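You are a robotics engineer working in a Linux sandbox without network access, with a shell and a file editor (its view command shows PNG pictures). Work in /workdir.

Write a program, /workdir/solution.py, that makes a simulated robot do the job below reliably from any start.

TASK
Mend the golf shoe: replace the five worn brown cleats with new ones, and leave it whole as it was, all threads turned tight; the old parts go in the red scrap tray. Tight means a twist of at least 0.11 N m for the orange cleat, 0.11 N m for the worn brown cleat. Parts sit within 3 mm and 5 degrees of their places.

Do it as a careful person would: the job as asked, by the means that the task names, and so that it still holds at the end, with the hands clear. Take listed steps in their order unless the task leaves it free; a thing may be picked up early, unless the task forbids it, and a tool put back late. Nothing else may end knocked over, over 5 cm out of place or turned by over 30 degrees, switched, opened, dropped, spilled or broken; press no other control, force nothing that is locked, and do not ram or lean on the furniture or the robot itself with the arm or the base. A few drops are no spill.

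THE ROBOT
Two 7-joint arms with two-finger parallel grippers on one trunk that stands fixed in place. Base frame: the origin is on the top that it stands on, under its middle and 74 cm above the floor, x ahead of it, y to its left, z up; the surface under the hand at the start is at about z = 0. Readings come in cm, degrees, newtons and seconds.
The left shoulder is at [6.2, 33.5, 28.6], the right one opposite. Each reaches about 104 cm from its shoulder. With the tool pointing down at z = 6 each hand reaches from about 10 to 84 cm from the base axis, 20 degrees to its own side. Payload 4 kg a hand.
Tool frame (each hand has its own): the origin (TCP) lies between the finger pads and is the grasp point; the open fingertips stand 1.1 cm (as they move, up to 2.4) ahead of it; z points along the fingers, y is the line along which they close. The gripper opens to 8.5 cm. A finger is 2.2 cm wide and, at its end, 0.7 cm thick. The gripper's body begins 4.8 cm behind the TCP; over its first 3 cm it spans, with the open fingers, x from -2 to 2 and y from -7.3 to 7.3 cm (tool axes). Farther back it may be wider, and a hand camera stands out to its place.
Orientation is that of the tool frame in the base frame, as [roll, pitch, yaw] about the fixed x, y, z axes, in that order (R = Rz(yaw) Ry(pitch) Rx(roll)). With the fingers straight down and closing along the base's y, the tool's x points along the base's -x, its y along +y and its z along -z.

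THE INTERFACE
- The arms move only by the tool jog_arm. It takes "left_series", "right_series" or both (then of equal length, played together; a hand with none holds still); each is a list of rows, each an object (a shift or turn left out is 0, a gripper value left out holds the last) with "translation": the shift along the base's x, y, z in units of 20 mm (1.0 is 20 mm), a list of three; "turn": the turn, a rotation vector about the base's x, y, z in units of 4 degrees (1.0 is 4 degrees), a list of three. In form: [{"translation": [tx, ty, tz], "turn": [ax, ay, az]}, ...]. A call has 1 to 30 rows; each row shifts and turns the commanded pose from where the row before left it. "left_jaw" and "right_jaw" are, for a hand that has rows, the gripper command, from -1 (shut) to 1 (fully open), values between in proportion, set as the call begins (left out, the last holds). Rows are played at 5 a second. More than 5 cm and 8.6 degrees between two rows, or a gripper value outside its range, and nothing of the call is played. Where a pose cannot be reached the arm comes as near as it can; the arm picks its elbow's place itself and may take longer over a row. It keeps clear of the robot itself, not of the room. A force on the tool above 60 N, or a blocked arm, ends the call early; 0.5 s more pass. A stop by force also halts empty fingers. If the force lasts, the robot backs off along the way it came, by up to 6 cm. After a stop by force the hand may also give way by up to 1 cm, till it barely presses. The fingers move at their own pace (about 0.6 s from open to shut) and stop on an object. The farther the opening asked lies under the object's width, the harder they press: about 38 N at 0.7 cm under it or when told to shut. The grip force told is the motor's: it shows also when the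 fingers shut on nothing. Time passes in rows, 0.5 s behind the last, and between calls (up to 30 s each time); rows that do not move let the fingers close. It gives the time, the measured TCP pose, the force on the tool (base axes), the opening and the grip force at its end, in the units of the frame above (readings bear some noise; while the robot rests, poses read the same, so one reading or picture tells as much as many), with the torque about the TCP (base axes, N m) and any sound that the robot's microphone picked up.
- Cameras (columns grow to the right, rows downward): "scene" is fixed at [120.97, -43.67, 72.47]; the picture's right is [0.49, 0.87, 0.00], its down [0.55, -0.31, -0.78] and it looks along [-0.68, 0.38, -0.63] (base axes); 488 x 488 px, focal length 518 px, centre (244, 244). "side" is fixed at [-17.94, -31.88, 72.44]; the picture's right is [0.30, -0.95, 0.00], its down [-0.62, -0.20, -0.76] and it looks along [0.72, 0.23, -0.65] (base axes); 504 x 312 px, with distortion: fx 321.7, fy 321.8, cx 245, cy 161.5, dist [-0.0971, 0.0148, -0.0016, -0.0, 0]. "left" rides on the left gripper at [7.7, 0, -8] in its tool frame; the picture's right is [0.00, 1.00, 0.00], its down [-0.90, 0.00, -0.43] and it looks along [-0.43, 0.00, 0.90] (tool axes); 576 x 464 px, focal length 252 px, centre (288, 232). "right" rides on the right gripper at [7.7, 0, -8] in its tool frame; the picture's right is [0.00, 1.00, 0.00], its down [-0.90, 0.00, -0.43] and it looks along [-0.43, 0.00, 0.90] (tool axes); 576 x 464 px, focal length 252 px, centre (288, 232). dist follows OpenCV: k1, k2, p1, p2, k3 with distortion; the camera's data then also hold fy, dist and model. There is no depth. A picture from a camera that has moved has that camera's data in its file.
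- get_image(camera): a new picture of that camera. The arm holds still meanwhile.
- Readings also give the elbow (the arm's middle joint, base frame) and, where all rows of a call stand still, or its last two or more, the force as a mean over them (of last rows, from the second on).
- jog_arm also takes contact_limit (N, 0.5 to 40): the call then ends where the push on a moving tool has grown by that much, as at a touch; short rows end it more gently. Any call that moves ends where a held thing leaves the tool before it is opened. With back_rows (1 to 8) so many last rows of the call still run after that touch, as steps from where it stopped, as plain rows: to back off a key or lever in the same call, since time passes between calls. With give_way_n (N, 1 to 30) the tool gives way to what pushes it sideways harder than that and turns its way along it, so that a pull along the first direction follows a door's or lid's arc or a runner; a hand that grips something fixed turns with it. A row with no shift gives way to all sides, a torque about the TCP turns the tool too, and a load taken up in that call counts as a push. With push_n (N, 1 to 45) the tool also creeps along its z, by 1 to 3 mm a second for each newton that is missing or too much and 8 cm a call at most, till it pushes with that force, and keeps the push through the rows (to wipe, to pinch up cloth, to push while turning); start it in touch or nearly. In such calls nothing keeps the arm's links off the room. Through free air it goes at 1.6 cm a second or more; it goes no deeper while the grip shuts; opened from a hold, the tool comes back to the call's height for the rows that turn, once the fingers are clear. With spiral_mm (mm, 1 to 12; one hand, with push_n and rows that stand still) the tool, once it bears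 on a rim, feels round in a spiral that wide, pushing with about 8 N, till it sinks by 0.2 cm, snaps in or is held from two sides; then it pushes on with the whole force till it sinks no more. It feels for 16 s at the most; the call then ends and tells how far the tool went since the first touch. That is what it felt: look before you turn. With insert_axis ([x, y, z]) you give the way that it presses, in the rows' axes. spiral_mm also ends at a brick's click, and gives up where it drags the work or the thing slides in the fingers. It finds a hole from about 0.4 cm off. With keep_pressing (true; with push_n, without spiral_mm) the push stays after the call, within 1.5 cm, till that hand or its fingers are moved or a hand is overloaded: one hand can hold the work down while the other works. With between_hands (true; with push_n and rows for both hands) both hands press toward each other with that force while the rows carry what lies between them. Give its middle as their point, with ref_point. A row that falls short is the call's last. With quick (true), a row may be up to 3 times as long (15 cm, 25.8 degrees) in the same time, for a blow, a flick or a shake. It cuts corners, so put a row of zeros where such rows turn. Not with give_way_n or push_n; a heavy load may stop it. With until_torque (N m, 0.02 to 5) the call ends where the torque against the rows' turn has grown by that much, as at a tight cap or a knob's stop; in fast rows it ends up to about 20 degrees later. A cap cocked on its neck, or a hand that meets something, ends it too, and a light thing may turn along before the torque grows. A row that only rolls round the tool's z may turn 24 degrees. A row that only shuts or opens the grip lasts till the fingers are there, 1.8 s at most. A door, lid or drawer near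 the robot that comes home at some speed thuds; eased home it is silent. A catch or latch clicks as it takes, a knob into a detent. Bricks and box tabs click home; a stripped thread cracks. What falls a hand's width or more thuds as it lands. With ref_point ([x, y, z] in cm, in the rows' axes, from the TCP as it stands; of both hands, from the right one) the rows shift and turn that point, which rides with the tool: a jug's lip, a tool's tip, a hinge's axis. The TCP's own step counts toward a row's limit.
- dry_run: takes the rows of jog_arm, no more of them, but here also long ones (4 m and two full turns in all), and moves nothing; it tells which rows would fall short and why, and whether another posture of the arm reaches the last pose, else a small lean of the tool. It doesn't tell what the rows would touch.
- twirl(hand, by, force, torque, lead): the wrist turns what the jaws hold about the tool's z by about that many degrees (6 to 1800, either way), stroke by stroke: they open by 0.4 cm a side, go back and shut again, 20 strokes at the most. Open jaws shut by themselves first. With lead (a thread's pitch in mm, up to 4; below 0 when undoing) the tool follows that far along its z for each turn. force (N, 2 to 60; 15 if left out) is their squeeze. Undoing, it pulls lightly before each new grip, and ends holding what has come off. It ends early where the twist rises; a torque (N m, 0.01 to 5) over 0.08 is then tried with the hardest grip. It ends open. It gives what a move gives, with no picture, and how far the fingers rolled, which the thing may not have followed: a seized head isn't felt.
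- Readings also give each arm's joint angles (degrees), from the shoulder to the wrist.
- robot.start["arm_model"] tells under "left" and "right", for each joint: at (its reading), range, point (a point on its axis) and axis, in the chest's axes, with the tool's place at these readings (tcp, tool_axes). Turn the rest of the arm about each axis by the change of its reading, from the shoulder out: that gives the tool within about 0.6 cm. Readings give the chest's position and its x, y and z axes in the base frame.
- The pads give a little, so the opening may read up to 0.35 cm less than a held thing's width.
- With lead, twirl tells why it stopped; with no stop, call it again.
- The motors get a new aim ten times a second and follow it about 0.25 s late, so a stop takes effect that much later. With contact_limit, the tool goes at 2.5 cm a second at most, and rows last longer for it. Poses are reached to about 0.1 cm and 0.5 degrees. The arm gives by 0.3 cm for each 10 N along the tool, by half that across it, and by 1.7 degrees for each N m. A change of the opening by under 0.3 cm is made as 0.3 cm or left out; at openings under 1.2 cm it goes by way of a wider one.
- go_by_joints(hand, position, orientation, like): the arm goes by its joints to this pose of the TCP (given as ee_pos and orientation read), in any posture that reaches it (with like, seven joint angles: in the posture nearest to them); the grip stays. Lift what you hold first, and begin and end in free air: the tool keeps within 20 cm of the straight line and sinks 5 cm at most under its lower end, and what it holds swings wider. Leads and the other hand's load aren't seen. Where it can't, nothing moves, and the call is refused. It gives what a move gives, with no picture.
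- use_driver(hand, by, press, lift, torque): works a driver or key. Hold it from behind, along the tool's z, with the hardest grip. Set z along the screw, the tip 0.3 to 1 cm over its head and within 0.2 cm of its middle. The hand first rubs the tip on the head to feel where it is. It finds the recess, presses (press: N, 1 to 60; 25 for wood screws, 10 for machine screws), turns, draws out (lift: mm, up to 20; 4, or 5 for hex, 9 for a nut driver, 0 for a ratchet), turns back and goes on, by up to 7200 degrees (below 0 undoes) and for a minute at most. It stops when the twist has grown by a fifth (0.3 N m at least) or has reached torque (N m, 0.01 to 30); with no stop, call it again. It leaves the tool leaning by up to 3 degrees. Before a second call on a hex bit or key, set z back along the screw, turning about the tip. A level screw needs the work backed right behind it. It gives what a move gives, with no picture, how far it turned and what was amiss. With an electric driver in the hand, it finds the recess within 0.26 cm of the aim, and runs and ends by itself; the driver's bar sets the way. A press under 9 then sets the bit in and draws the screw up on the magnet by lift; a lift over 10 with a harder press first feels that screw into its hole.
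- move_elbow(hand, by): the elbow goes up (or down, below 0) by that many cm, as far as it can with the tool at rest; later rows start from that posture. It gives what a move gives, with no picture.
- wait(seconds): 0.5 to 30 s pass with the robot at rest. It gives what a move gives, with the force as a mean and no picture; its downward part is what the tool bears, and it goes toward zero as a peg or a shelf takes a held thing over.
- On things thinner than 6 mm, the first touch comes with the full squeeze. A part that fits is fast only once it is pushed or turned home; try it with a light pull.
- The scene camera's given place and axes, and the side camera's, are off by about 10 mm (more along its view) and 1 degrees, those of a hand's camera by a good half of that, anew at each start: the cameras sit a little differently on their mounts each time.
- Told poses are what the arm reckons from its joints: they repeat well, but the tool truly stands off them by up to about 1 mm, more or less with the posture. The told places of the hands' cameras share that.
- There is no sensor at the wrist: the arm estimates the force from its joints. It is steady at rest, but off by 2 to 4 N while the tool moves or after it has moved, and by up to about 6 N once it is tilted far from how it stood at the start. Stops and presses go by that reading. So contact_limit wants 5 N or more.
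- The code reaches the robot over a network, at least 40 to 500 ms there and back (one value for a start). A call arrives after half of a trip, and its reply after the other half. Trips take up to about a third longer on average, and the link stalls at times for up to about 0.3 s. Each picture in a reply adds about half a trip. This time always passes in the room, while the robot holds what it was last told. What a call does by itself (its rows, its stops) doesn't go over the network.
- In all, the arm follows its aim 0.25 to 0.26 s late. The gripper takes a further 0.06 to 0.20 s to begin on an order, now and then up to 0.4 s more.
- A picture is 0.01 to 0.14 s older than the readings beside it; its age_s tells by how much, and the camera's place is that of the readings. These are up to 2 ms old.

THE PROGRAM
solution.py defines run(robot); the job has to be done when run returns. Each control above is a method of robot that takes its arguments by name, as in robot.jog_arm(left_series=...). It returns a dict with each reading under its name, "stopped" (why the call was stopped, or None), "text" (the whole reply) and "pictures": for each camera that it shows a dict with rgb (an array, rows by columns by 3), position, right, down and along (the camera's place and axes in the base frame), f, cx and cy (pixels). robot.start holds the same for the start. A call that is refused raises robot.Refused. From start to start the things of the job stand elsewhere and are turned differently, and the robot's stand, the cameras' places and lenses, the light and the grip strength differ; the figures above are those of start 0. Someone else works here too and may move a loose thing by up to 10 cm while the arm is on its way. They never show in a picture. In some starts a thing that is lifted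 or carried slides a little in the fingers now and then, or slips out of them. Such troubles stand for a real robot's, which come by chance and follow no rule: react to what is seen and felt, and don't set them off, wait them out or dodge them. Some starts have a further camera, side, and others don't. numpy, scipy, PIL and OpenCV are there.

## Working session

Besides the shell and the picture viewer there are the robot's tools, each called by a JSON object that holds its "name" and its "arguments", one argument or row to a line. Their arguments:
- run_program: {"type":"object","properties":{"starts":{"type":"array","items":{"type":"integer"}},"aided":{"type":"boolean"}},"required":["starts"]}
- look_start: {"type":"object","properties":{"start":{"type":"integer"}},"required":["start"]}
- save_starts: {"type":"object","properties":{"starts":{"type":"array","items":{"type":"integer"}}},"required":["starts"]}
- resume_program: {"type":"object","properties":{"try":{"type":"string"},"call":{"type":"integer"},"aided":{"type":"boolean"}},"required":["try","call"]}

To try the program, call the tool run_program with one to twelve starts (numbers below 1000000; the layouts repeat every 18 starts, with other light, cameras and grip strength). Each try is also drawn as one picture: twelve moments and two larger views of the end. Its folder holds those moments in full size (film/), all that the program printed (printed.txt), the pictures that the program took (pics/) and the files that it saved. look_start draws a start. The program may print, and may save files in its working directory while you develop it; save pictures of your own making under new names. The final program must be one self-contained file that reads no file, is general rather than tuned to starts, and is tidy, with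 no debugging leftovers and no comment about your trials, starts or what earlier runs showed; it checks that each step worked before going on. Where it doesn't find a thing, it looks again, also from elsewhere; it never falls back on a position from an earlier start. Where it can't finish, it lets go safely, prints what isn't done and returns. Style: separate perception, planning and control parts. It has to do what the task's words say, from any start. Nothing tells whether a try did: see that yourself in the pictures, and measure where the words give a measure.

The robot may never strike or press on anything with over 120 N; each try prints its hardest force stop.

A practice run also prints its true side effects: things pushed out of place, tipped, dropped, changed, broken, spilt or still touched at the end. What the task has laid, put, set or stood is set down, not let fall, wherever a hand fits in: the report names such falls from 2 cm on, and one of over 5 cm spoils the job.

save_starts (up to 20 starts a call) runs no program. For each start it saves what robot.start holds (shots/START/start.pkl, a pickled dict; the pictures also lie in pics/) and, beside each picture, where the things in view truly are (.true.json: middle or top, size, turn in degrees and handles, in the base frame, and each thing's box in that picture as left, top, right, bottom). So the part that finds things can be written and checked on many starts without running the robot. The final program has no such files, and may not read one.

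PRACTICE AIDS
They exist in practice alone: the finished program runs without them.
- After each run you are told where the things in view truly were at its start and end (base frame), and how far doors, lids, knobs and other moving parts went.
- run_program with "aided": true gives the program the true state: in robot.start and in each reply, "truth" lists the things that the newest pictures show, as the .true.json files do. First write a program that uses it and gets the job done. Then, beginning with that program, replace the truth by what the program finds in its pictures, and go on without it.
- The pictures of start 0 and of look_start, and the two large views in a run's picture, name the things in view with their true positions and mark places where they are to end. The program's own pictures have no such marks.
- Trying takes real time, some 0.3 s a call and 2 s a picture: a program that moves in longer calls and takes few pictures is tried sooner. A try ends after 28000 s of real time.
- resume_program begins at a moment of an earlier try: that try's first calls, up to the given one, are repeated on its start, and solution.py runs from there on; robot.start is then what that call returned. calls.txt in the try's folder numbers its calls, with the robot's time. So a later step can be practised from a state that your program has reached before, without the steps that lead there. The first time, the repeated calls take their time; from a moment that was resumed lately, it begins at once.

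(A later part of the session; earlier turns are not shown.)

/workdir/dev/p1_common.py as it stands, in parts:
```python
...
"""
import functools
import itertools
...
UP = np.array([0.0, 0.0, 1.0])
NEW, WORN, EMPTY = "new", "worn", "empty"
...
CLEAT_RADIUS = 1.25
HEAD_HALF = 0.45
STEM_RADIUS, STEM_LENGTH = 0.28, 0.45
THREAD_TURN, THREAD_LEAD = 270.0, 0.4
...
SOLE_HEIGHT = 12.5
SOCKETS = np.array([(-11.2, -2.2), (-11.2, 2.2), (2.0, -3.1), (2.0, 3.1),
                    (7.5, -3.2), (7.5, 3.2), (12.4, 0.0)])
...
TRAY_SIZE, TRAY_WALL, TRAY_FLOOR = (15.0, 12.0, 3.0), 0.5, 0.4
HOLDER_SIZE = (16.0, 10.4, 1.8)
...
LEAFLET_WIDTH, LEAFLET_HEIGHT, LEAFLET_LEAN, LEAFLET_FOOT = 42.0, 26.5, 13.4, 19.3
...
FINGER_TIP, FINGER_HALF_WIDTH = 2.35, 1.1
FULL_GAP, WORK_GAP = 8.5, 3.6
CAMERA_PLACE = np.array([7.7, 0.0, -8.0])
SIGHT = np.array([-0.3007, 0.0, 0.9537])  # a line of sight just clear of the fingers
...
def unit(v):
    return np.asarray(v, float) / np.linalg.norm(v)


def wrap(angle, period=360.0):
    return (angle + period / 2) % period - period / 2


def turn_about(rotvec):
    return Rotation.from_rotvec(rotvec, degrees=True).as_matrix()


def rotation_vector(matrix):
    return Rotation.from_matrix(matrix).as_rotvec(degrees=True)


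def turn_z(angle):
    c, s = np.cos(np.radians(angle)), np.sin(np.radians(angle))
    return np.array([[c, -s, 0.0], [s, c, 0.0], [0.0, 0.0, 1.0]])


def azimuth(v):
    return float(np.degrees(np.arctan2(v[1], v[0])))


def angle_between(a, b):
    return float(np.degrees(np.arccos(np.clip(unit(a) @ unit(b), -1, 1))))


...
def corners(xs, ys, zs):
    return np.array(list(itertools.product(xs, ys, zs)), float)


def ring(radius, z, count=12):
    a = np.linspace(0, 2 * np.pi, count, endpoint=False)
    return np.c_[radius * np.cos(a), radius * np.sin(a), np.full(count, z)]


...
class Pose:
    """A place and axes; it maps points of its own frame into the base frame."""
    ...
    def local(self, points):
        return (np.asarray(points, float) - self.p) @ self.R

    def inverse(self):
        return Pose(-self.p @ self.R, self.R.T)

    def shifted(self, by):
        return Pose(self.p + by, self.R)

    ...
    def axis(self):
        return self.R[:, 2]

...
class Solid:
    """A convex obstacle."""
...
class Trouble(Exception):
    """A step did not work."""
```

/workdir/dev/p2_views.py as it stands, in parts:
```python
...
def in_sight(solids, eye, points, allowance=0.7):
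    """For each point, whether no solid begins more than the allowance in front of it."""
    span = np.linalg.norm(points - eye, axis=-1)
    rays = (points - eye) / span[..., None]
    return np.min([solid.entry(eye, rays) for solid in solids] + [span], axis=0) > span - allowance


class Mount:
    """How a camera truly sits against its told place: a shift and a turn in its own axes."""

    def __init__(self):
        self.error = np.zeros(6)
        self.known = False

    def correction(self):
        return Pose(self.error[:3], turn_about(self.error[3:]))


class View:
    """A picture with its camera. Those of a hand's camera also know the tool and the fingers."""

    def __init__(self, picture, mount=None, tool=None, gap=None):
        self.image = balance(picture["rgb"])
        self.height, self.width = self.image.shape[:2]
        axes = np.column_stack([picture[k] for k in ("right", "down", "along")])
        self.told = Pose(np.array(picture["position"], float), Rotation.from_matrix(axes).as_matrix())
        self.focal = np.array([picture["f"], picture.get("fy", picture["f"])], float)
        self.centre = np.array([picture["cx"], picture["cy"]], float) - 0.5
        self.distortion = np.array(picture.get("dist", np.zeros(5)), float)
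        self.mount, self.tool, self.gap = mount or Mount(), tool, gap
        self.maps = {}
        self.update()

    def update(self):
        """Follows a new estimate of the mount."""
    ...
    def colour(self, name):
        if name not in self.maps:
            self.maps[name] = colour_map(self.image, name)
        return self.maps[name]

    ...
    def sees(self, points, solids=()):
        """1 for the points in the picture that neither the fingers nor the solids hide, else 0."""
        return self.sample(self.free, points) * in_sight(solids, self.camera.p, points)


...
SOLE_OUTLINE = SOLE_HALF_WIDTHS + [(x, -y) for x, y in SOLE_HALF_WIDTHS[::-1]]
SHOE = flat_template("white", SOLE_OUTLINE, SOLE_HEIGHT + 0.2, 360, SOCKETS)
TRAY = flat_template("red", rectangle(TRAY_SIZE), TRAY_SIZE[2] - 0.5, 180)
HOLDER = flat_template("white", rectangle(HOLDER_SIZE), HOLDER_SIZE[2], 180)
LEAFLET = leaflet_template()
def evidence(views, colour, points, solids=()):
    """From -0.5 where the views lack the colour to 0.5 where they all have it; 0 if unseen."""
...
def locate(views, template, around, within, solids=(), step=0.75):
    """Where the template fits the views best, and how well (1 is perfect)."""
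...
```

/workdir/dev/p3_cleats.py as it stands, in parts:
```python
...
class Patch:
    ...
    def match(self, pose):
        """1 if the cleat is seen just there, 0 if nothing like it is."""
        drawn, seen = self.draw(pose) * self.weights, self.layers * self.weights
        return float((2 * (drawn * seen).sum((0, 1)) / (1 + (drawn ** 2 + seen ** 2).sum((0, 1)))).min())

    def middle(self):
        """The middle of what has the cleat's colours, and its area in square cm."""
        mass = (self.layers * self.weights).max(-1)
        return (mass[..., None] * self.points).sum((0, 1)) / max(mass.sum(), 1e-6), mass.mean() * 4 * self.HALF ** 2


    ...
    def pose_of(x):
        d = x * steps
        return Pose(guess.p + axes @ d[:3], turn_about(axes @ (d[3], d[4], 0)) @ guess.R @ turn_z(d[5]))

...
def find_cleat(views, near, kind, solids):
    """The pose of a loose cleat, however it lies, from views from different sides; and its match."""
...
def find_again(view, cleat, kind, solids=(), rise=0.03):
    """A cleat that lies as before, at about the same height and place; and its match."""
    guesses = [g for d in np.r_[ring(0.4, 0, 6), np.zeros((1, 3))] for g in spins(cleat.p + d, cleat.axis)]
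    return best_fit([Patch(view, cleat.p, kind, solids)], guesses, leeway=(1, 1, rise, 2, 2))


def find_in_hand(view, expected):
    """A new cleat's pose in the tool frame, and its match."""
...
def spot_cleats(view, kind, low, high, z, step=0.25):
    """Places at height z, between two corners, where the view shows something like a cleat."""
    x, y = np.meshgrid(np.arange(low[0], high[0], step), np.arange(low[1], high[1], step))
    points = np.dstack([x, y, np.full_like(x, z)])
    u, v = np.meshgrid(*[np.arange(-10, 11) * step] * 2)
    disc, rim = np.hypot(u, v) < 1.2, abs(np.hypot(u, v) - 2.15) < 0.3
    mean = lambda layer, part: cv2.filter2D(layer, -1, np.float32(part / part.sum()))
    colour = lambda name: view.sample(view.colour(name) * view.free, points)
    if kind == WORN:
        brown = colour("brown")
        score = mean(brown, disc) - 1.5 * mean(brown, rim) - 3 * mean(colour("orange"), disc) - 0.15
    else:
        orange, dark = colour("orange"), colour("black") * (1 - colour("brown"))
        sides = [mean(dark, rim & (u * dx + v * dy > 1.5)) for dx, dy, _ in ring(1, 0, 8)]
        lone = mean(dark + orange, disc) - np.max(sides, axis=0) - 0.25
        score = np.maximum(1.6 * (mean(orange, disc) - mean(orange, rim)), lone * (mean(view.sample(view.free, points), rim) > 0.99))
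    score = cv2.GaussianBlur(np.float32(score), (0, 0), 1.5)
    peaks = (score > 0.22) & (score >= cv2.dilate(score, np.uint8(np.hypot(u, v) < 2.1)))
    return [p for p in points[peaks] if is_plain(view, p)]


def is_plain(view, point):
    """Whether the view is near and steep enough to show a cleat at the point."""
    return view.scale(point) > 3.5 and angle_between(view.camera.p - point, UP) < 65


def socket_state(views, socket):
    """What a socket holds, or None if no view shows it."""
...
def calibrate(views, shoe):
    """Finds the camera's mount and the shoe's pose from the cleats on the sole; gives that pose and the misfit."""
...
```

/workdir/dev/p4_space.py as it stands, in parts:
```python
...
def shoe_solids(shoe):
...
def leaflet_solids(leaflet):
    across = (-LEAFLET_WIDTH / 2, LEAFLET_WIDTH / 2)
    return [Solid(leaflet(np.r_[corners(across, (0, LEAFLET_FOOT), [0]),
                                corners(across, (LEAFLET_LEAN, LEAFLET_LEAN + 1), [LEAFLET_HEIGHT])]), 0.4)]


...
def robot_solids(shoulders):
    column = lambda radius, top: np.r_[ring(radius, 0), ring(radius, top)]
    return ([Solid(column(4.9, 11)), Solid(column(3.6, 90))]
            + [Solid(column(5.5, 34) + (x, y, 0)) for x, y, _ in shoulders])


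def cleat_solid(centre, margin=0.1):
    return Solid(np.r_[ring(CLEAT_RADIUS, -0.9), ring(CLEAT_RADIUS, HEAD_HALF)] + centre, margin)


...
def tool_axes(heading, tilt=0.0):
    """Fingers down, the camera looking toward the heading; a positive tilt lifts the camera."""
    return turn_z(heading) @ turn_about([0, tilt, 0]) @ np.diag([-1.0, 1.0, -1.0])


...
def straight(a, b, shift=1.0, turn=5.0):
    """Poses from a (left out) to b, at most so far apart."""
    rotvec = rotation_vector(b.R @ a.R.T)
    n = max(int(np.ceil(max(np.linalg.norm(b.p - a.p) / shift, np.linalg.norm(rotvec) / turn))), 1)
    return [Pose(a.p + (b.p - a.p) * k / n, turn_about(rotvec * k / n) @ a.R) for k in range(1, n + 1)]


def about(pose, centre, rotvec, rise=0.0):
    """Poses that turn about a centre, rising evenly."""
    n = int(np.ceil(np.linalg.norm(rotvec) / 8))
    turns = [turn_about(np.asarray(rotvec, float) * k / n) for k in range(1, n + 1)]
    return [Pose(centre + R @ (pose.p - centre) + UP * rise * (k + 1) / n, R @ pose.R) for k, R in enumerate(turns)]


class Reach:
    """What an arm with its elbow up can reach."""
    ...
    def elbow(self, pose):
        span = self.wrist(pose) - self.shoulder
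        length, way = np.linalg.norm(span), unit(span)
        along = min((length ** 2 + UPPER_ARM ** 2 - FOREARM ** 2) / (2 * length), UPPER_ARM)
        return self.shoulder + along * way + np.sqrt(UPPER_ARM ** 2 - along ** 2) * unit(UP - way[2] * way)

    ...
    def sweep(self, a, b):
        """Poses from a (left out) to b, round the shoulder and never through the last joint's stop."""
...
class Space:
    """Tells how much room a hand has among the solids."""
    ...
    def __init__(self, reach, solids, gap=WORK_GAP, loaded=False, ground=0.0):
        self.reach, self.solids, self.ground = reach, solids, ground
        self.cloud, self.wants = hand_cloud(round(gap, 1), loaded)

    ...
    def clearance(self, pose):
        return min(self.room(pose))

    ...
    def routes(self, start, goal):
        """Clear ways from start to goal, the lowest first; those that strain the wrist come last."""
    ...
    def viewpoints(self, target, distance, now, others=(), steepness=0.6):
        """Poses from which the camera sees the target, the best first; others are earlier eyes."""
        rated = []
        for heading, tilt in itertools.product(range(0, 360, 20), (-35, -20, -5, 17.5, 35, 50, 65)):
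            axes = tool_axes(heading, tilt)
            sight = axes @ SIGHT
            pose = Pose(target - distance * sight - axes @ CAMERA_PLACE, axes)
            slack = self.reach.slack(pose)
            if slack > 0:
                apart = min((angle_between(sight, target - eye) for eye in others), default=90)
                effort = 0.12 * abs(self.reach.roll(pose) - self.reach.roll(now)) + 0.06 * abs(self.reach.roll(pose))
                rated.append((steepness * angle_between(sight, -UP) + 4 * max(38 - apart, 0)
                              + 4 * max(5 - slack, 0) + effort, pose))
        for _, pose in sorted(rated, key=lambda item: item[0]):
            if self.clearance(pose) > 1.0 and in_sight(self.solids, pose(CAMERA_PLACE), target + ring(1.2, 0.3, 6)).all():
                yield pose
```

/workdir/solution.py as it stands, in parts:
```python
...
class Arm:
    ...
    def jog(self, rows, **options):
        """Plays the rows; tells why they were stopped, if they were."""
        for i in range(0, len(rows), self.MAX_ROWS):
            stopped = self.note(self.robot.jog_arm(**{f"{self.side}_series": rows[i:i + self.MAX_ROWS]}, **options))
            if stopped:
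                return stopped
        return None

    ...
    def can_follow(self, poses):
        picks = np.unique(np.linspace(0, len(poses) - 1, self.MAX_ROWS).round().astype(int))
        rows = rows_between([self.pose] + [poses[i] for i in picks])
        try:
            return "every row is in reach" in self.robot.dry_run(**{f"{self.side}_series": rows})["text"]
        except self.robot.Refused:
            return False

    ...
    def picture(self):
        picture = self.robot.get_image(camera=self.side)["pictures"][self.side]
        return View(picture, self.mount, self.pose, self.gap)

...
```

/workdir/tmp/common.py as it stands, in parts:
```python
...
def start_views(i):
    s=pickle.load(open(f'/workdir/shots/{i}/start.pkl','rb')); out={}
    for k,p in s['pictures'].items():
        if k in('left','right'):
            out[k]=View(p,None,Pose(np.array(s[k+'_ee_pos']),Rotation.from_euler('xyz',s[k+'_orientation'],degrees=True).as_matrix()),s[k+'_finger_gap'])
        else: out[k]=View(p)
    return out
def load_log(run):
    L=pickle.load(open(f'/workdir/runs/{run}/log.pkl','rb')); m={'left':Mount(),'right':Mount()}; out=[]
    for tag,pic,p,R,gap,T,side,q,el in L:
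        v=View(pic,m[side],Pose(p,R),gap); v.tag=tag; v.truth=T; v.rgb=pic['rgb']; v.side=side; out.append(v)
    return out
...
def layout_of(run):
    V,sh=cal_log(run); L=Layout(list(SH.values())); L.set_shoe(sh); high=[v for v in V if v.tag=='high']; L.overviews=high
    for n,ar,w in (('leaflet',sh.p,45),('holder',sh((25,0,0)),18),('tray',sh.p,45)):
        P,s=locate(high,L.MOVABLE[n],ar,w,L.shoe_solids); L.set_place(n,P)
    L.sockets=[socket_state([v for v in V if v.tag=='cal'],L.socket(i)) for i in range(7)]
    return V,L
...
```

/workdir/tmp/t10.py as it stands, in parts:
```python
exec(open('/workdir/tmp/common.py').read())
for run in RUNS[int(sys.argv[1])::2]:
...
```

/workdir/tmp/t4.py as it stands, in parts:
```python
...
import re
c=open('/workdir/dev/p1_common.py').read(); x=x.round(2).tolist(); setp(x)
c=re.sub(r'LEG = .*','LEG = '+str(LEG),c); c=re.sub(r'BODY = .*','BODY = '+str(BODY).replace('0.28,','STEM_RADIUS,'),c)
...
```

```bash
cd /workdir; python - <<'E'
import re
def sub(f,a,b,n=1):
    s=open(f).read(); assert s.count(a)>=1,(f,a); s=s.replace(a,b) if n==0 else s.replace(a,b,n); open(f,'w').write(s)
f='dev/p1_common.py'
sub(f,"FULL_GAP, WORK_GAP = 8.5, 3.6","FULL_GAP, WORK_GAP, NARROW_GAP = 8.5, 3.6, 3.2")
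f='dev/p2_views.py'
sub(f,'''class Mount:
    """How a camera truly sits against its told place: a shift and a turn in its own axes."""

    def __init__(self):
        self.error = np.zeros(6)
        self.known = False
''','''def told_pose(picture):
    axes = np.column_stack([picture[k] for k in ("right", "down", "along")])
    return Pose(np.array(picture["position"], float), Rotation.from_matrix(axes).as_matrix())


class Mount:
    """How a camera truly sits against its told pose, and where in that pose's frame its hand's tool is."""

    def __init__(self, tool=None):
        self.tool, self.error, self.known = tool, np.zeros(6), False
''')
sub(f,"def __init__(self, picture, mount=None, tool=None, gap=None):","def __init__(self, picture, mount=None, gap=None):")
sub(f,'''        axes = np.column_stack([picture[k] for k in ("right", "down", "along")])
        self.told = Pose(np.array(picture["position"], float), Rotation.from_matrix(axes).as_matrix())
        self.focal''','''        self.told, self.mount, self.gap = told_pose(picture), mount or Mount(), gap
        self.tool = self.told @ mount.tool if mount else None
        self.focal''')
sub(f,"        self.mount, self.tool, self.gap = mount or Mount(), tool, gap\n","")
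f='dev/p3_cleats.py'
sub(f,'''        brown = colour("brown")
        score = mean(brown, disc) - 1.5 * mean(brown, rim) - 3 * mean(colour("orange"), disc) - 0.15
''','''        brown, ground = colour("brown"), np.minimum(colour("blue") + colour("red") + colour("white"), 1)
        score = mean(brown, disc) - mean(brown, rim) - 3 * mean(colour("orange"), disc) - 0.15
        score *= mean(ground, rim) > 0.5
''')
f='dev/p4_space.py'
sub(f,"[LEAFLET_HEIGHT])]), 0.4)]","[LEAFLET_HEIGHT])]), 0.8)]")
sub(f,'''        for heading, tilt in itertools.product(range(0, 360, 20), (-35, -20, -5, 17.5, 35, 50, 65)):
            axes = tool_axes(heading, tilt)
            sight = axes @ SIGHT
            pose = Pose(target - distance * sight - axes @ CAMERA_PLACE, axes)
''','''        for heading, tilt, stretch in itertools.product(range(0, 360, 20), (-35, -20, -5, 17.5, 35, 50, 65), (1, 1.3, 1.6)):
            axes = tool_axes(heading, tilt)
            sight = axes @ SIGHT
            pose = Pose(target - stretch * distance * sight - axes @ CAMERA_PLACE, axes)
''')
sub(f,"+ 4 * max(5 - slack, 0) + effort, pose))","+ 4 * max(5 - slack, 0) + 120 * (stretch - 1) + effort, pose))")
f='tmp/common.py'
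sub(f,"out[k]=View(p,None,Pose(np.array(s[k+'_ee_pos']),Rotation.from_euler('xyz',s[k+'_orientation'],degrees=True).as_matrix()),s[k+'_finger_gap'])","out[k]=View(p,Mount(told_pose(p).inverse()@Pose(np.array(s[k+'_ee_pos']),Rotation.from_euler('xyz',s[k+'_orientation'],degrees=True).as_matrix())),s[k+'_finger_gap'])")
sub(f,"v=View(pic,m[side],Pose(p,R),gap);","m[side].tool=told_pose(pic).inverse()@Pose(p,R); v=View(pic,m[side],gap);")
E
cat > dev/p5_layout.py <<'E'


# ---- What stands where ----------------------------------------------------------------

@dataclass(eq=False)
class Sighting:
    """A loose cleat: where it was seen, from how far, and how often taking it has failed."""
    kind: str
    p: np.ndarray
    distance: float
    failures: int = 0


class Layout:
    """What is known of the things on the table."""
    MOVABLE = {"leaflet": (LEAFLET, leaflet_solids), "holder": (HOLDER, holder_solids), "tray": (TRAY, tray_solids)}
    TABLE = ((-10, -85), (115, 85))

    def __init__(self, shoulders):
        self.robot = robot_solids(shoulders)
        self.shoe, self.shoe_solids = None, []
        self.places, self.place_solids = {}, {}
        self.sockets = [None] * len(SOCKETS)
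        self.loose, self.overviews = [], []
        self.watched = set()  # the kinds of loose cleats that each picture is searched for
        self.ground = LEAFLET_HEIGHT + 0.5  # the hands stay above this till the table is surveyed

    def set_shoe(self, pose):
        self.shoe, self.shoe_solids = pose, shoe_solids(pose)

    def set_place(self, name, pose):
        self.places[name], self.place_solids[name] = pose, self.MOVABLE[name][1](pose)

    def socket(self, index):
        return self.shoe((*SOCKETS[index], SOLE_HEIGHT))

    def socket_under(self, cleat):
        """The index of the socket that a cleat stands in, if it does."""
        return next((i for i in range(len(SOCKETS)) if cleat.axis[2] > 0.97
                     and np.linalg.norm((cleat.p - self.socket(i) - 0.6 * UP) * (2, 2, 1)) < 0.7), None)

    def furniture(self, *but):
        return self.robot + self.shoe_solids + [s for name, solids in self.place_solids.items()
                                                if name not in but for s in solids]

    def solids(self, but=None):
        """Everything, but for a cleat at the given point."""
        centres = [s.p for s in self.loose] + [self.socket(i) + UP * HEAD_HALF
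                                               for i, kind in enumerate(self.sockets) if kind in (NEW, WORN)]
        return self.furniture() + [cleat_solid(c) for c in centres if but is None or np.linalg.norm(c - but) > 1.5]

    def is_over(self, name, size, point, margin=0.0):
        return name in self.places and (abs(self.places[name].local(point)[:2]) < np.array(size[:2]) / 2 - margin).all()

    def in_tray(self, point):
        return point[2] < SOLE_HEIGHT / 2 and self.is_over("tray", TRAY_SIZE, point, TRAY_WALL)

    def scrapped(self):
        return [s for s in self.loose if s.kind == WORN and self.in_tray(s.p)]

    def strays(self, kind):
        """The loose cleats that are still to be taken."""
        return [s for s in self.loose if s.kind == kind and s.failures < 4 and s not in self.scrapped()]

    def is_bare(self, point, radius):
        """Whether there is table, and nothing else, around the point."""
        around = point * (1, 1, 0) + np.r_[ring(radius, 0), ring(radius / 2, 0)]
        return (min(solid.distance(point * (1, 1, 0) + UP) for solid in self.solids()) > radius
                and evidence(self.overviews, "blue", around, self.furniture()).min() > 0.1)

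    def settled(self, cleat, sight):
        """The cleat, moved along a line of sight onto what it rests on, if that is near."""
        floors = [TRAY_FLOOR if self.in_tray(cleat.p) else 0.0, SOLE_HEIGHT]
        if self.is_over("holder", HOLDER_SIZE, cleat.p):
            floors += [HOLDER_SIZE[2], HOLDER_SIZE[2] - STEM_LENGTH]
        rise = min((self.shoe.p[2] + floor + resting_height(cleat.axis) - cleat.p[2] for floor in floors), key=abs)
        return cleat.shifted(sight * rise / sight[2]) if abs(rise) < 0.6 else cleat

    def notice(self, view, held=()):
        """Takes in what a view shows; held are the solids of what is in the fingers."""
        for name in list(self.places):
            self.follow_place(view, name, held)
        screens = self.furniture("holder", "tray") + list(held)
        for kind in self.watched:
            self.update_loose(view, kind, self.cleats_in(view, kind, screens), self.furniture() + list(held))

    def agreement(self, view, name, held=(), pose=None):
        return agreement(view, self.MOVABLE[name][0], pose or self.places[name], self.furniture(name) + list(held))

    def follow_place(self, view, name, held=(), doubt=0.6):
        """Finds a thing anew if the view shows that it has been moved."""
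        share, fit = self.agreement(view, name, held)
        if share > 0.4 and fit < doubt:
            before = self.places[name]
            pose, _ = locate([view], self.MOVABLE[name][0], before.p, 11, self.furniture(name) + list(held))
            share, better = self.agreement(view, name, held, pose)
            if share > 0.5 and better > max(0.65, fit + 0.15):
                for sighting in self.scrapped() if name == "tray" else ():
                    sighting.p = sighting.p + pose.p - before.p
                self.set_place(name, pose)

    def cleats_in(self, view, kind, screens):
        eye, found = view.camera.p, []
        for point in spot_cleats(view, kind, *self.TABLE, 0.9):
            raised = point + (eye - point) * (HOLDER_SIZE[2] - 0.2) / (eye[2] - point[2])
            point = raised if self.is_over("holder", HOLDER_SIZE, raised, 0.7) else point
            if in_sight(screens, eye, point + ring(0.6, 0, 4)).sum() > 2:
                found.append(point)
        seated = [self.socket(i) for i, held in enumerate(self.sockets) if held != EMPTY]
        for point in spot_cleats(view, kind, self.shoe.p - 18, self.shoe.p + 18, SOLE_HEIGHT + 0.6):
            on_sole = cv2.pointPolygonTest(np.float32(SOLE_OUTLINE), tuple(self.shoe.local(point)[:2]), True) > 0.3
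            if (on_sole and in_sight(screens, eye, point + ring(1.0, 0, 4)).all()
                    and all(np.linalg.norm((point - s)[:2]) > 1.9 for s in seated)):
                found.append(point)
        return found

    def update_loose(self, view, kind, points, screens):
        unseen = [s for s in self.loose if s.kind == kind]
        for point in points:
            distance = np.linalg.norm(point - view.camera.p)
            twin = min(unseen, key=lambda s: np.linalg.norm(s.p - point), default=None)
            if twin is None or np.linalg.norm(twin.p - point) > 2.4:
                self.loose.append(Sighting(kind, point, distance))
                continue
            unseen.remove(twin)
            if distance < 1.3 * twin.distance:
                twin.p, twin.distance = point, distance
        for s in unseen:
            near_enough = np.linalg.norm(s.p - view.camera.p) < max(1.1 * s.distance, 32)
            if near_enough and is_plain(view, s.p) and view.sees(s.p + ring(2.0, 0.2), screens).min() > 0.9:
                self.loose.remove(s)

    def forget(self, point):
        self.loose = [s for s in self.loose if np.linalg.norm(s.p - point) > 1.9]

    def remember(self, kind, point, failures=0):
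        self.forget(point)
        self.loose.append(Sighting(kind, point, 15.0, failures))
        return self.loose[-1]


# ---- Grasps: a cleat is held by its rim; its angle in the hand is 0 if the stem points ahead

LOW_TILT, HIGH_TILT = -40.0, 63.0
GRASP_TILTS = (-40, -30, -20, -10, 0, 10, 20, 30, 37, 45, 52, 58, 63)
APPROACH, LIFT = 4.5, 0.8
GOOD_HOLD = 0.35  # how far inside the pads' edges a cleat's origin should be
STROKE = 150.0


def angle_in_hand(axis):
    return azimuth((-axis[2], axis[0]))


def is_square(held):
    """Whether a cleat that is held so can be screwed in."""
    return angle_between(held.axis, -UP) < 6 and abs(held.p[0]) < 0.7 and -0.05 < FINGER_TIP - held.p[2] < 0.65


def resting_height(axis):
    """How far a cleat's origin is above its lowest point."""
    level = np.hypot(*axis[:2])
    return max(CLEAT_RADIUS * level + HEAD_HALF * abs(axis[2]), STEM_RADIUS * level + (HEAD_HALF + STEM_LENGTH) * axis[2])


def way_to_rest(angle):
    """The most upright lean at which a cleat held at this angle can rest, and the tool's tilt for it."""
    return next((lean, wrap(angle - lean)) for lean in (0, -90, 90, 180)
                if LOW_TILT - 4 <= wrap(angle - lean) <= HIGH_TILT + 4)


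def next_tilt(lean):
    """The tilt of the grasp by which a cleat at rest at this lean comes nearer to upright."""
    return {0: 0.0, 90: HIGH_TILT - 90}.get(lean, HIGH_TILT)


def pad_point(tilt, room, angle=None):
    """Where on the pads to take a cleat that has this much room under it, and how well it is held there.

    Given the angle in the hand, the fingers also leave room for setting it down later.
    """
    x, depth = np.meshgrid(np.arange(-0.9, 0.91, 0.05), np.arange(-0.1, 0.71, 0.05))

    def drop(tilt):
        return (FINGER_HALF_WIDTH + np.sign(tilt) * x) * abs(np.sin(np.radians(tilt))) + depth * np.cos(np.radians(tilt))

    hold = np.minimum(np.minimum(FINGER_HALF_WIDTH - abs(x), depth), GOOD_HOLD)
    merit = hold - 0.05 * abs(x) - 0.02 * depth - 10 * np.maximum(drop(tilt) - room, 0)
    if angle is not None:
        lean, later = way_to_rest(angle)
        merit -= 0.6 * np.maximum(drop(later) - resting_height(turn_about([0, lean, 0]) @ UP) + 0.12, 0)
    best = np.unravel_index(np.argmax(merit), merit.shape)
    return np.array([x[best], 0, FINGER_TIP - depth[best]]), float(merit[best])


def grasp_way(grasp):
    """The poses from where the approach begins to the grasp, and those of lifting and leaving."""
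    before, lifted = grasp.shifted(-APPROACH * grasp.axis), grasp.shifted(LIFT * UP)
    return [before] + straight(before, grasp, 1.5), [lifted] + straight(lifted, before.shifted(LIFT * UP), 1.5)


def plan_grasps(space, cleat, kind, least_room):
    """Tool poses that take the cleat, the best first."""
    level = np.cross(cleat.axis, UP) if abs(cleat.axis[2]) < 0.999 else (0, 1, 0)
    rated = []
    for bearing in range(0, 360, 10):
        y = turn_about(bearing * cleat.axis) @ unit(level)
        if abs(y[2]) > 0.45:
            continue
        steepest = unit(-UP + y[2] * y)
        plumb = np.column_stack([np.cross(y, steepest), y, steepest])
        aligned = -angle_in_hand(plumb.T @ cleat.axis)
        for tilt in GRASP_TILTS + ((aligned,) if 1 < abs(aligned) and LOW_TILT < aligned < HIGH_TILT else ()):
            axes = turn_about(tilt * y) @ plumb
            slack = space.reach.slack(Pose(cleat.p - (FINGER_TIP - GOOD_HOLD) * axes[:, 2], axes))
            if slack < 0.3:
                continue
            angle = angle_in_hand(axes.T @ cleat.axis) if kind == NEW else None
            regrips = 0 if angle is None or abs(angle) < 4 else 1 + abs(way_to_rest(angle)[0]) // 90
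            for spare in (0.2, 0.42, 0.65):
                point, hold = pad_point(tilt, resting_height(cleat.axis) - spare - abs(y[2]) * (space.gap / 2 + 0.75), angle)
                grasp = Pose(cleat.p - axes @ point, axes)
                ground, room = space.room(grasp)
                if hold > -0.02 and ground > 0 and room > least_room:
                    rated.append((100 * regrips + 0.5 * abs(tilt) + 450 * max(0.25 - hold, 0) + 60 * (GOOD_HOLD - hold)
                                  + 30 * max(1.2 - room, 0) + 4 * max(5 - slack, 0) + 100 * abs(y[2]), grasp))
                    break
    for _, grasp in sorted(rated, key=lambda item: item[0]):
        poses = sum(grasp_way(grasp), [])
        if all(space.clearance(p) > min(least_room, 0) and space.reach.slack(p) > -0.5 for p in poses):
            yield grasp


@dataclass
class Regrip:
    """Setting a held cleat down and taking it anew: the two tool poses, and the cleat at rest."""
    release: Pose
    grasp: Pose
    cleat: Pose

    def swing(self):
        """The way of the open fingers from one pose to the other, on both sides of the cleat all along."""
        rotvec = rotation_vector(self.grasp.R @ self.release.R.T)
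        first, last = self.release.local(self.cleat.p), self.grasp.local(self.cleat.p)
        poses = []
        for share in np.linspace(0, 1, int(np.linalg.norm(rotvec) / 6) + 2):
            axes = turn_about(share * rotvec) @ self.release.R
            pose = Pose(self.cleat.p - axes @ (first + share * (last - first)), axes)
            tips = pose(corners((-FINGER_HALF_WIDTH, FINGER_HALF_WIDTH), [0], [FINGER_TIP]))
            poses.append(pose.shifted(UP * max(0.45 - tips[:, 2].min(), 0)))
        return poses


def regrip_at(place, heading, held):
    """The regrip at a place on the table that brings a held cleat nearer to stem ahead."""
    lean, tilt = way_to_rest(angle_in_hand(held.axis))
    height = resting_height(turn_about([0, lean, 0]) @ UP)
    point, _ = pad_point(next_tilt(lean), height - 0.2, wrap(next_tilt(lean) + lean))
    spot, first, second = place + UP * height, tool_axes(heading, tilt), tool_axes(heading, next_tilt(lean))
    return Regrip(Pose(spot - first @ held.p, first), Pose(spot - second @ point, second), Pose(spot, first @ held.R))


def plan_staging(space, layout, held, now, taker=None):
    """Bare places, with headings, for a regrip, the best first; taker is another arm that must reach them."""
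    reach, rated = space.reach, []
    for radius, bearing in itertools.product(range(34, 82, 6), range(-96, 97, 8)):
        place = reach.shoulder * (1, 1, 0) + turn_z(bearing) @ (radius, 0, layout.shoe.p[2])
        if taker and taker.slack(Pose(place + 3 * UP, tool_axes(taker.heading(place)))) < 2:
            continue
        if np.linalg.norm(place - layout.shoe.p) > 50 or not layout.is_bare(place, 6.5):
            continue
        for roll in range(-100, 101, 20):
            plan = regrip_at(place, reach.heading(place, roll), held)
            slack = min(reach.slack(p) for p in [plan.release] + straight(plan.release, plan.grasp, 10, 30))
            if slack > 0.5:
                rated.append((0.5 * np.linalg.norm(place - now.p) + 0.3 * np.linalg.norm(place - layout.shoe.p)
                              + 0.1 * abs(reach.roll(plan.release) - reach.roll(now)) + 6 * max(5 - slack, 0),
                              place, reach.heading(place, roll), plan))
    for _, place, heading, plan in sorted(rated, key=lambda item: item[0]):
        if all(space.room(p)[1] > 1.5 for p in plan.swing()[::2] + [plan.grasp]):
            yield place, heading


def plan_scrapping(space, layout, held):
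    """Tool poses that set a held cleat on the tray's floor, clear of those in it; the best first."""
    tray, rated = layout.places["tray"], []
    others = [s.p for s in layout.loose if layout.in_tray(s.p)]
    for x, y, heading, tilt in itertools.product((-4.2, -2.1, 0, 2.1, 4.2), (-2.4, 0, 2.4), range(0, 360, 30),
                                                 (0, -12, 12, 24, 36)):
        axes = tool_axes(tray.yaw + heading, tilt)
        spot = tray((x, y, TRAY_FLOOR + max(resting_height(axes @ held.axis), 1.0)))
        pose = Pose(spot - axes @ held.p, axes)
        slack = space.reach.slack(pose)
        if slack > 0.3:
            apart = min((np.linalg.norm((p - spot)[:2]) for p in others), default=9)
            rated.append((abs(tilt) + 3 * max(4 - slack, 0) + 25 * max(3.8 - apart, 0) - np.hypot(x, y), pose))
    for least_room in (0.3, -0.3):
        for _, pose in sorted(rated, key=lambda item: item[0]):
            if all(space.clearance(pose.shifted(UP * z)) > least_room for z in (0.5, 2, 4)):
                yield pose


def plan_stroke(space, socket, angle):
    """The tool's axes at the beginning of a stroke by this angle over a socket."""
    def ease(middle):
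        poses = [Pose(socket + UP * (FINGER_TIP + 1.5), tool_axes(space.reach.heading(socket, middle + angle * share)))
                 for share in np.linspace(-0.5, 0.5, 7)]
        return min(min(space.reach.slack(p), 10 * space.clearance(p), 2) for p in poses)

    return tool_axes(space.reach.heading(socket, max((0, -25, 25, -50, 50), key=ease) - angle / 2))
E
python - <<'E'
def sub(f,a,b,n=1):
    s=open(f).read(); assert s.count(a)>=1,(f,a); s=s.replace(a,b) if n==0 else s.replace(a,b,n); open(f,'w').write(s)
f='/workdir/dev/p4_space.py'
sub(f,"self.reach, self.solids, self.ground = reach, solids, ground","self.reach, self.solids, self.gap, self.ground = reach, solids, gap, ground")
f='/workdir/tmp/common.py'
sub(f,"L.MOVABLE[n],ar","L.MOVABLE[n][0],ar")
sub(f,"L.overviews=high","L.overviews=high; L.watched={NEW,WORN}; L.ground=0")
E
cat > dev/p6_arm.py <<'E'


# ======================================================================================
# Control
# ======================================================================================

def shoulder_of(start, side):
    first, second = np.array(start["arm_model"][side]["point"][:2])
    return np.array(start["chest position"]) + np.r_[first[:2], second[2]] @ np.array(start["chest axes"])


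def thinned(start, poses, shift, turn):
    """As few poses as follow the way closely with steps of at most this size."""
    way = [start]
    for pose in poses:
        way += straight(way[-1], pose, shift, turn)
    kept, first = [], 0
    for i in range(1, len(way) - 1):
        chord = way[i + 1].p - way[first].p
        length = max(np.linalg.norm(chord), 1e-6)
        bulge = max(np.linalg.norm(np.cross(p.p - way[first].p, chord)) / length for p in way[first + 1:i + 1])
        doubles_back = (way[i + 1].p - way[i].p) @ (way[i].p - way[first].p) < -1e-4
        if (length > shift or bulge > 0.1 or doubles_back
                or np.linalg.norm(rotation_vector(way[i + 1].R @ way[first].R.T)) > turn):
            kept.append(way[i])
            first = i
    return kept + [way[-1]]


def rows_between(poses):
    return [{"translation": ((b.p - a.p) / 2).tolist(), "turn": (rotation_vector(b.R @ a.R.T) / 4).tolist()}
            for a, b in zip(poses, poses[1:])]


class Arm:
    """One arm: its readings, its moves and its camera."""
    MAX_ROWS = 30

    def __init__(self, robot, side):
        self.robot, self.side = robot, side
        self.reach = Reach(shoulder_of(robot.start, side))
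        self.note(robot.start)
        self.mount = Mount(told_pose(robot.start["pictures"][side]).inverse() @ self.pose)

    def note(self, reply):
        reading = lambda name: np.array(reply[f"{self.side}_{name}"], float)
        axes = Rotation.from_euler("xyz", reading("orientation"), degrees=True).as_matrix()
        self.pose = Pose(reading("ee_pos"), axes)
        self.force, self.moment, self.gap = reading("force"), reading("moment"), float(reading("finger_gap"))
        self.elbow, self.joints = reading("elbow"), reading("joint angles")
        return reply["stopped"]

    def jog(self, rows, **options):
        """Plays the rows; tells why they were stopped, if they were."""
        for i in range(0, len(rows), self.MAX_ROWS):
            stopped = self.note(self.robot.jog_arm(**{f"{self.side}_series": rows[i:i + self.MAX_ROWS]}, **options))
            if stopped:
                return stopped
        return None

    def follow(self, poses, step=1.0, turn=8.2, **options):
        return self.jog(rows_between([self.pose] + thinned(self.pose, poses, step, turn)) + [{}], **options)

    def shift(self, by, step=0.5, **options):
        return self.follow([self.pose.shifted(by)], step, **options)

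    def twist(self, centre, angle, rise=0.0, **options):
        return self.follow(about(self.pose, centre, angle * UP, rise), **options)

    def feel_toward(self, pose, step, sure=0.3):
        """Moves gently till it touches something; a touch more than sure short of the pose is tried again."""
        for _ in range(3):
            before = self.pose.p
            if (not self.follow([pose], step, contact_limit=6) or np.linalg.norm(pose.p - self.pose.p) < sure
                    or np.linalg.norm(self.pose.p - before) < 0.25):
                break
        return float(np.linalg.norm(pose.p - self.pose.p))

    def can_follow(self, poses):
        picks = np.unique(np.linspace(0, len(poses) - 1, self.MAX_ROWS).round().astype(int))
        rows = rows_between([self.pose] + [poses[i] for i in picks])
        try:
            return "every row is in reach" in self.robot.dry_run(**{f"{self.side}_series": rows})["text"]
        except self.robot.Refused:
            return False

    def is_at(self, pose, shift=0.6, turn=3.0):
        return (np.linalg.norm(pose.p - self.pose.p) < shift
                and np.linalg.norm(rotation_vector(pose.R @ self.pose.R.T)) < turn)

    def raise_elbow(self):
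        sag = self.reach.elbow(self.pose)[2] - self.elbow[2]
        if sag > 3:
            with contextlib.suppress(self.robot.Refused):
                self.note(self.robot.move_elbow(hand=self.side, by=float(min(sag, 20))))

    def is_wound_up(self):
        return abs(self.joints[2]) > 110 or abs(self.joints[4]) > 115 or self.joints[5] < 0 or abs(self.joints[6]) > 165

    def unwind(self, pose):
        """Goes to a pose in free air by the joints, into a plain posture with the elbow up."""
        bearing = azimuth(pose.p - self.reach.shoulder)
        like = [bearing if self.side == "right" else -bearing, 20, 0, 90, 0, 70, 0]
        angles = Rotation.from_matrix(pose.R).as_euler("xyz", degrees=True)
        with contextlib.suppress(self.robot.Refused):
            self.note(self.robot.go_by_joints(hand=self.side, position=pose.p.tolist(),
                                              orientation=angles.tolist(), like=like))

    def set_gap(self, gap):
        self.jog([{}] * 3, **{f"{self.side}_jaw": 2 * gap / FULL_GAP - 1})

    def picture(self):
        view = View(self.robot.get_image(camera=self.side)["pictures"][self.side], self.mount, self.gap)
        self.pose = view.tool
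        return view
E
sed -i 's/^import functools$/import contextlib\nimport functools/' dev/p1_common.py
cat > dev/p7_hand.py <<'E'


class Hand:
    """What one arm does with the cleats. A step that does not work raises Trouble."""
    SHUT, FIRM = 0.0, 2.0  # the openings to ask for a hard grip on a cleat, and for a gentler one
    TIGHT = 0.15  # N m

    def __init__(self, robot, side, layout):
        self.arm, self.layout = Arm(robot, side), layout
        self.reach = self.arm.reach
        self.kind, self.held = None, None  # the cleat in the fingers, and its pose in the tool frame
        self.shoe = None  # the shoe's pose as this arm measures it
        self.let_go_at = None

    # ---- Moving and looking

    def space(self, but=None, gap=None):
        return Space(self.reach, self.layout.solids(but), gap or self.arm.gap, self.held is not None, self.layout.ground)

    def holds_by_rim(self):
        return abs(self.arm.gap - 2 * CLEAT_RADIUS + 0.07) < 0.17

    def check(self, stopped=None):
        """Raises Trouble if the cleat has left the fingers or the move was stopped."""
        if self.held is not None and stopped:
            self.arm.jog([{}] * 3)
        if self.held is not None and self.arm.gap < 0.3:
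            self.layout.watched.add(self.kind)
            self.empty()
            raise Trouble("the cleat has slipped out of the fingers")
        if stopped:
            raise Trouble(f"the arm was stopped: {stopped}")

    def empty(self):
        self.let_go_at = self.arm.pose(self.held.p)
        self.kind, self.held = None, None

    def open(self, gap=WORK_GAP):
        if abs(self.arm.gap - gap) > 0.2:
            self.arm.set_gap(gap)

    def travel(self, goal):
        """Goes to a pose by a clear way; False if there is none."""
        for route in itertools.islice(self.space().routes(self.arm.pose, goal), 3):
            if self.arm.can_follow(route):
                self.check(self.arm.follow(route, 3.0 if self.held is not None else 4.0))
                self.arm.raise_elbow()
                return self.arm.is_at(goal)
        return False

    def travel_to_any(self, plans, pose_of, purpose):
        for plan in itertools.islice(plans, 5):
            if self.travel(pose_of(plan)):
                return plan
        raise Trouble(f"no way to {purpose}")

    def load_solids(self):
        return [] if self.held is None else [Solid(self.arm.pose(self.held.p) + corners(*[(-1.6, 1.6)] * 3))]

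    def look(self):
        view = self.arm.picture()
        self.layout.notice(view, self.load_solids())
        return view

    def look_at(self, target, distance, others=(), steepness=0.6):
        """A view of the target, from another side than the other views if possible; None if there is none."""
        eyes = [view.camera.p for view in others]
        for pose in itertools.islice(self.space(target).viewpoints(target, distance, self.arm.pose, eyes, steepness), 4):
            if self.travel(pose):
                return self.look()
        return None

    def back_off(self, distance):
        """Draws the hand back along the fingers or upward, whichever leaves more room."""
        space, now = self.space(self.arm.pose((0, 0, FINGER_TIP))), self.arm.pose
        ways = [[self.reach.within(p) for p in straight(now, now.shifted(distance * way))] for way in (-now.axis, UP)]
        self.arm.follow(max(ways, key=lambda way: min(space.clearance(p) for p in way)), contact_limit=15)

    def park(self):
        """Goes to this arm's own side, high up."""
        shoulder = self.reach.shoulder
        place = shoulder + turn_z(np.sign(shoulder[1]) * 45) @ (30, 0, 10)
        rolls = (np.clip(self.reach.roll(self.arm.pose), -120, 120), 0)
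        self.travel_to_any(rolls, lambda roll: Pose(place, tool_axes(self.reach.heading(place, roll))), "park the arm")

    def recover(self):
        """Gets the hand clear after a step that did not work."""
        if self.held is None:
            self.open(NARROW_GAP if self.arm.gap < NARROW_GAP + 0.2 else WORK_GAP)
        if self.space().clearance(self.arm.pose) < 1:
            self.back_off(APPROACH)
        if self.arm.is_wound_up():
            self.back_off(max(40 - self.arm.pose.p[2], 1))
            place = self.reach.shoulder + turn_z(azimuth(self.arm.pose.p - self.reach.shoulder)) @ (45, 0, 14)
            self.arm.unwind(Pose(place, tool_axes(self.reach.heading(place))))
        self.look()

    def study_sole(self):
        """Looks at the sole from several sides, which also calibrates the camera; gives the views."""
        views = []
        for _ in range(2):
            for x, distance in ((0, 30), (6, 20), (6, 22), (-9, 19), (3, 26), (7, 17)):
                view = self.look_at(self.layout.shoe((x, 0, SOLE_HEIGHT)), distance, views)
                views += [view] if view else []
            with contextlib.suppress(Trouble):
                shoe, misfit = calibrate(views, calibrate(views, self.layout.shoe)[0])
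                if misfit < 1.0:
                    self.shoe = shoe
                    self.layout.set_shoe(shoe)
                    return views
        raise Trouble("the sole's sockets could not be measured")

    # ---- Loose cleats

    def examine(self, sighting):
        """The pose of a loose cleat."""
        self.open()
        views = []
        for distance in (19, 18, 21):
            view = self.look_at(sighting.p, distance, views)
            if view is None:
                break
            views.append(view)
            if len(views) > 1:
                cleat, match = find_cleat(views[-2:], sighting.p, sighting.kind, self.layout.furniture())
                if match > 0.8:
                    return self.layout.settled(cleat, sum(unit(cleat.p - v.camera.p) for v in views[-2:]))
                if sighting not in self.layout.loose:
                    break
        raise Trouble("the cleat could not be made out where it was seen")

    def aim(self, cleat, kind):
        """How far a cleat now is from where it was."""
        view = self.arm.picture()
        seen, match = find_again(view, cleat, kind, self.layout.furniture())
        if match < 0.75 or np.linalg.norm(seen.p - cleat.p) > 0.9:
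            raise Trouble("the cleat has moved")
        return (seen.p - cleat.p) * (1, 1, 0)

    def pick(self, cleat, kind, grasps, gap):
        self.open(gap)
        grasp = self.travel_to_any(grasps, lambda g: grasp_way(g)[0][0], "the cleat")
        shift = self.aim(cleat, kind)
        cleat, grasp = cleat.shifted(shift), grasp.shifted(shift)
        self.arm.follow([grasp_way(grasp)[0][0]])
        if self.arm.feel_toward(grasp.shifted(-0.3 * grasp.axis), 0.3) > 0.4:
            raise Trouble("the fingers met something on their way to the cleat")
        self.take(cleat, kind, grasp)
        self.check(self.arm.follow(grasp_way(self.arm.pose)[1]))

    def take(self, cleat, kind, grasp):
        """Closes on a cleat that lies between the fingers, and lifts it a little."""
        shift = self.aim(cleat, kind)
        self.arm.feel_toward(grasp.shifted(shift), 0.12)
        self.arm.set_gap(self.SHUT)
        if not self.holds_by_rim():
            raise Trouble("the fingers did not close on the cleat's rim")
        held = self.arm.pose.inverse() @ cleat.shifted(shift)
        self.kind, self.held = kind, Pose(held.p * (1, 0, 1), held.R)
        self.layout.forget(cleat.p)
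        self.check(self.arm.shift(LIFT * UP, 0.3))

    def measure_load(self):
        """Finds how the new cleat sits in the fingers; False if that cannot be told."""
        view = self.look()
        held, match = find_in_hand(view, self.held)
        if match > 0.8 and self.holds_by_rim():
            self.held = held
            return True
        return False

    def set_down(self, taker=None):
        """Stands the held cleat on a bare place and opens the fingers; gives the regrip that would follow."""
        places = plan_staging(self.space(), self.layout, self.held, self.arm.pose, taker)
        place = self.travel_to_any(places, lambda p: regrip_at(*p, self.held).release.shifted(1.5 * UP), "a bare place")
        if self.kind == NEW:
            self.measure_load()
        plan = regrip_at(*place, self.held)
        if not self.arm.is_at(plan.release.shifted(1.5 * UP), 1.5, 12):
            raise Trouble("the cleat has turned in the fingers")
        self.check(self.arm.follow([plan.release.shifted(0.7 * UP)]))
        self.lay_down(plan.release.shifted(-0.6 * UP), 1.0)
        return plan

    def lay_down(self, lowest, leeway):
        """Lowers the held cleat till it rests, at most the leeway above the lowest pose, and lets go."""
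        short = self.arm.feel_toward(lowest, 0.12, leeway)
        self.check()
        if short > leeway + 1:
            raise Trouble("something is in the way of the cleat")
        self.arm.shift(0.2 * UP)
        self.layout.remember(self.kind, self.arm.pose(self.held.p))
        self.arm.set_gap(WORK_GAP)
        self.empty()

    def put_aside(self, taker=None):
        self.set_down(taker)
        self.back_off(APPROACH)

    def regrip(self):
        """Sets the new cleat down and takes it again, its stem more nearly ahead."""
        plan = self.set_down()
        self.check(self.arm.follow(plan.swing(), 0.5, 5.0))
        self.take(plan.cleat, NEW, plan.grasp)
        self.check(self.arm.shift(2 * UP))

    def scrap(self):
        """Lays the worn cleat in the tray."""
        layout = self.layout
        pose = self.travel_to_any(plan_scrapping(self.space(), layout, self.held), lambda p: p.shifted(4 * UP), "the tray")
        tray = layout.places["tray"]
        for height in (4.0, 0.9):
            if self.arm.feel_toward(pose.shifted(height * UP), 0.3) < 0.5:
                self.check()
                share, fit = layout.agreement(self.look(), "tray", self.load_solids())
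                if layout.places["tray"] is tray and (fit > 0.45 or share < 0.1):
                    continue
            self.check(self.arm.follow([pose.shifted(4 * UP)]))
            view = self.look_at(layout.places["tray"].p, 36)
            if view:
                layout.follow_place(view, "tray", self.load_solids(), 1.0)
            raise Trouble("the tray is not where it was")
        self.lay_down(pose.shifted(-0.7 * UP), 1.2)
        self.arm.shift(4 * UP, 1.0)

    # ---- Cleats in the sole

    def hover(self, index, angle):
        """Brings the open fingers over a socket, ready for a stroke by this angle."""
        socket = self.layout.socket(index)
        self.open(NARROW_GAP)
        over = Pose(socket + UP * (FINGER_TIP + 1.7), plan_stroke(self.space(socket), socket, angle))
        if np.linalg.norm((self.arm.pose.p - socket) * (3, 3, 1)) < FINGER_TIP + 3:
            self.check(self.arm.follow([Pose(over.p, self.arm.pose.R)] + self.reach.sweep(Pose(over.p, self.arm.pose.R), over)))
        elif not self.travel(over):
            raise Trouble("no way to the socket")
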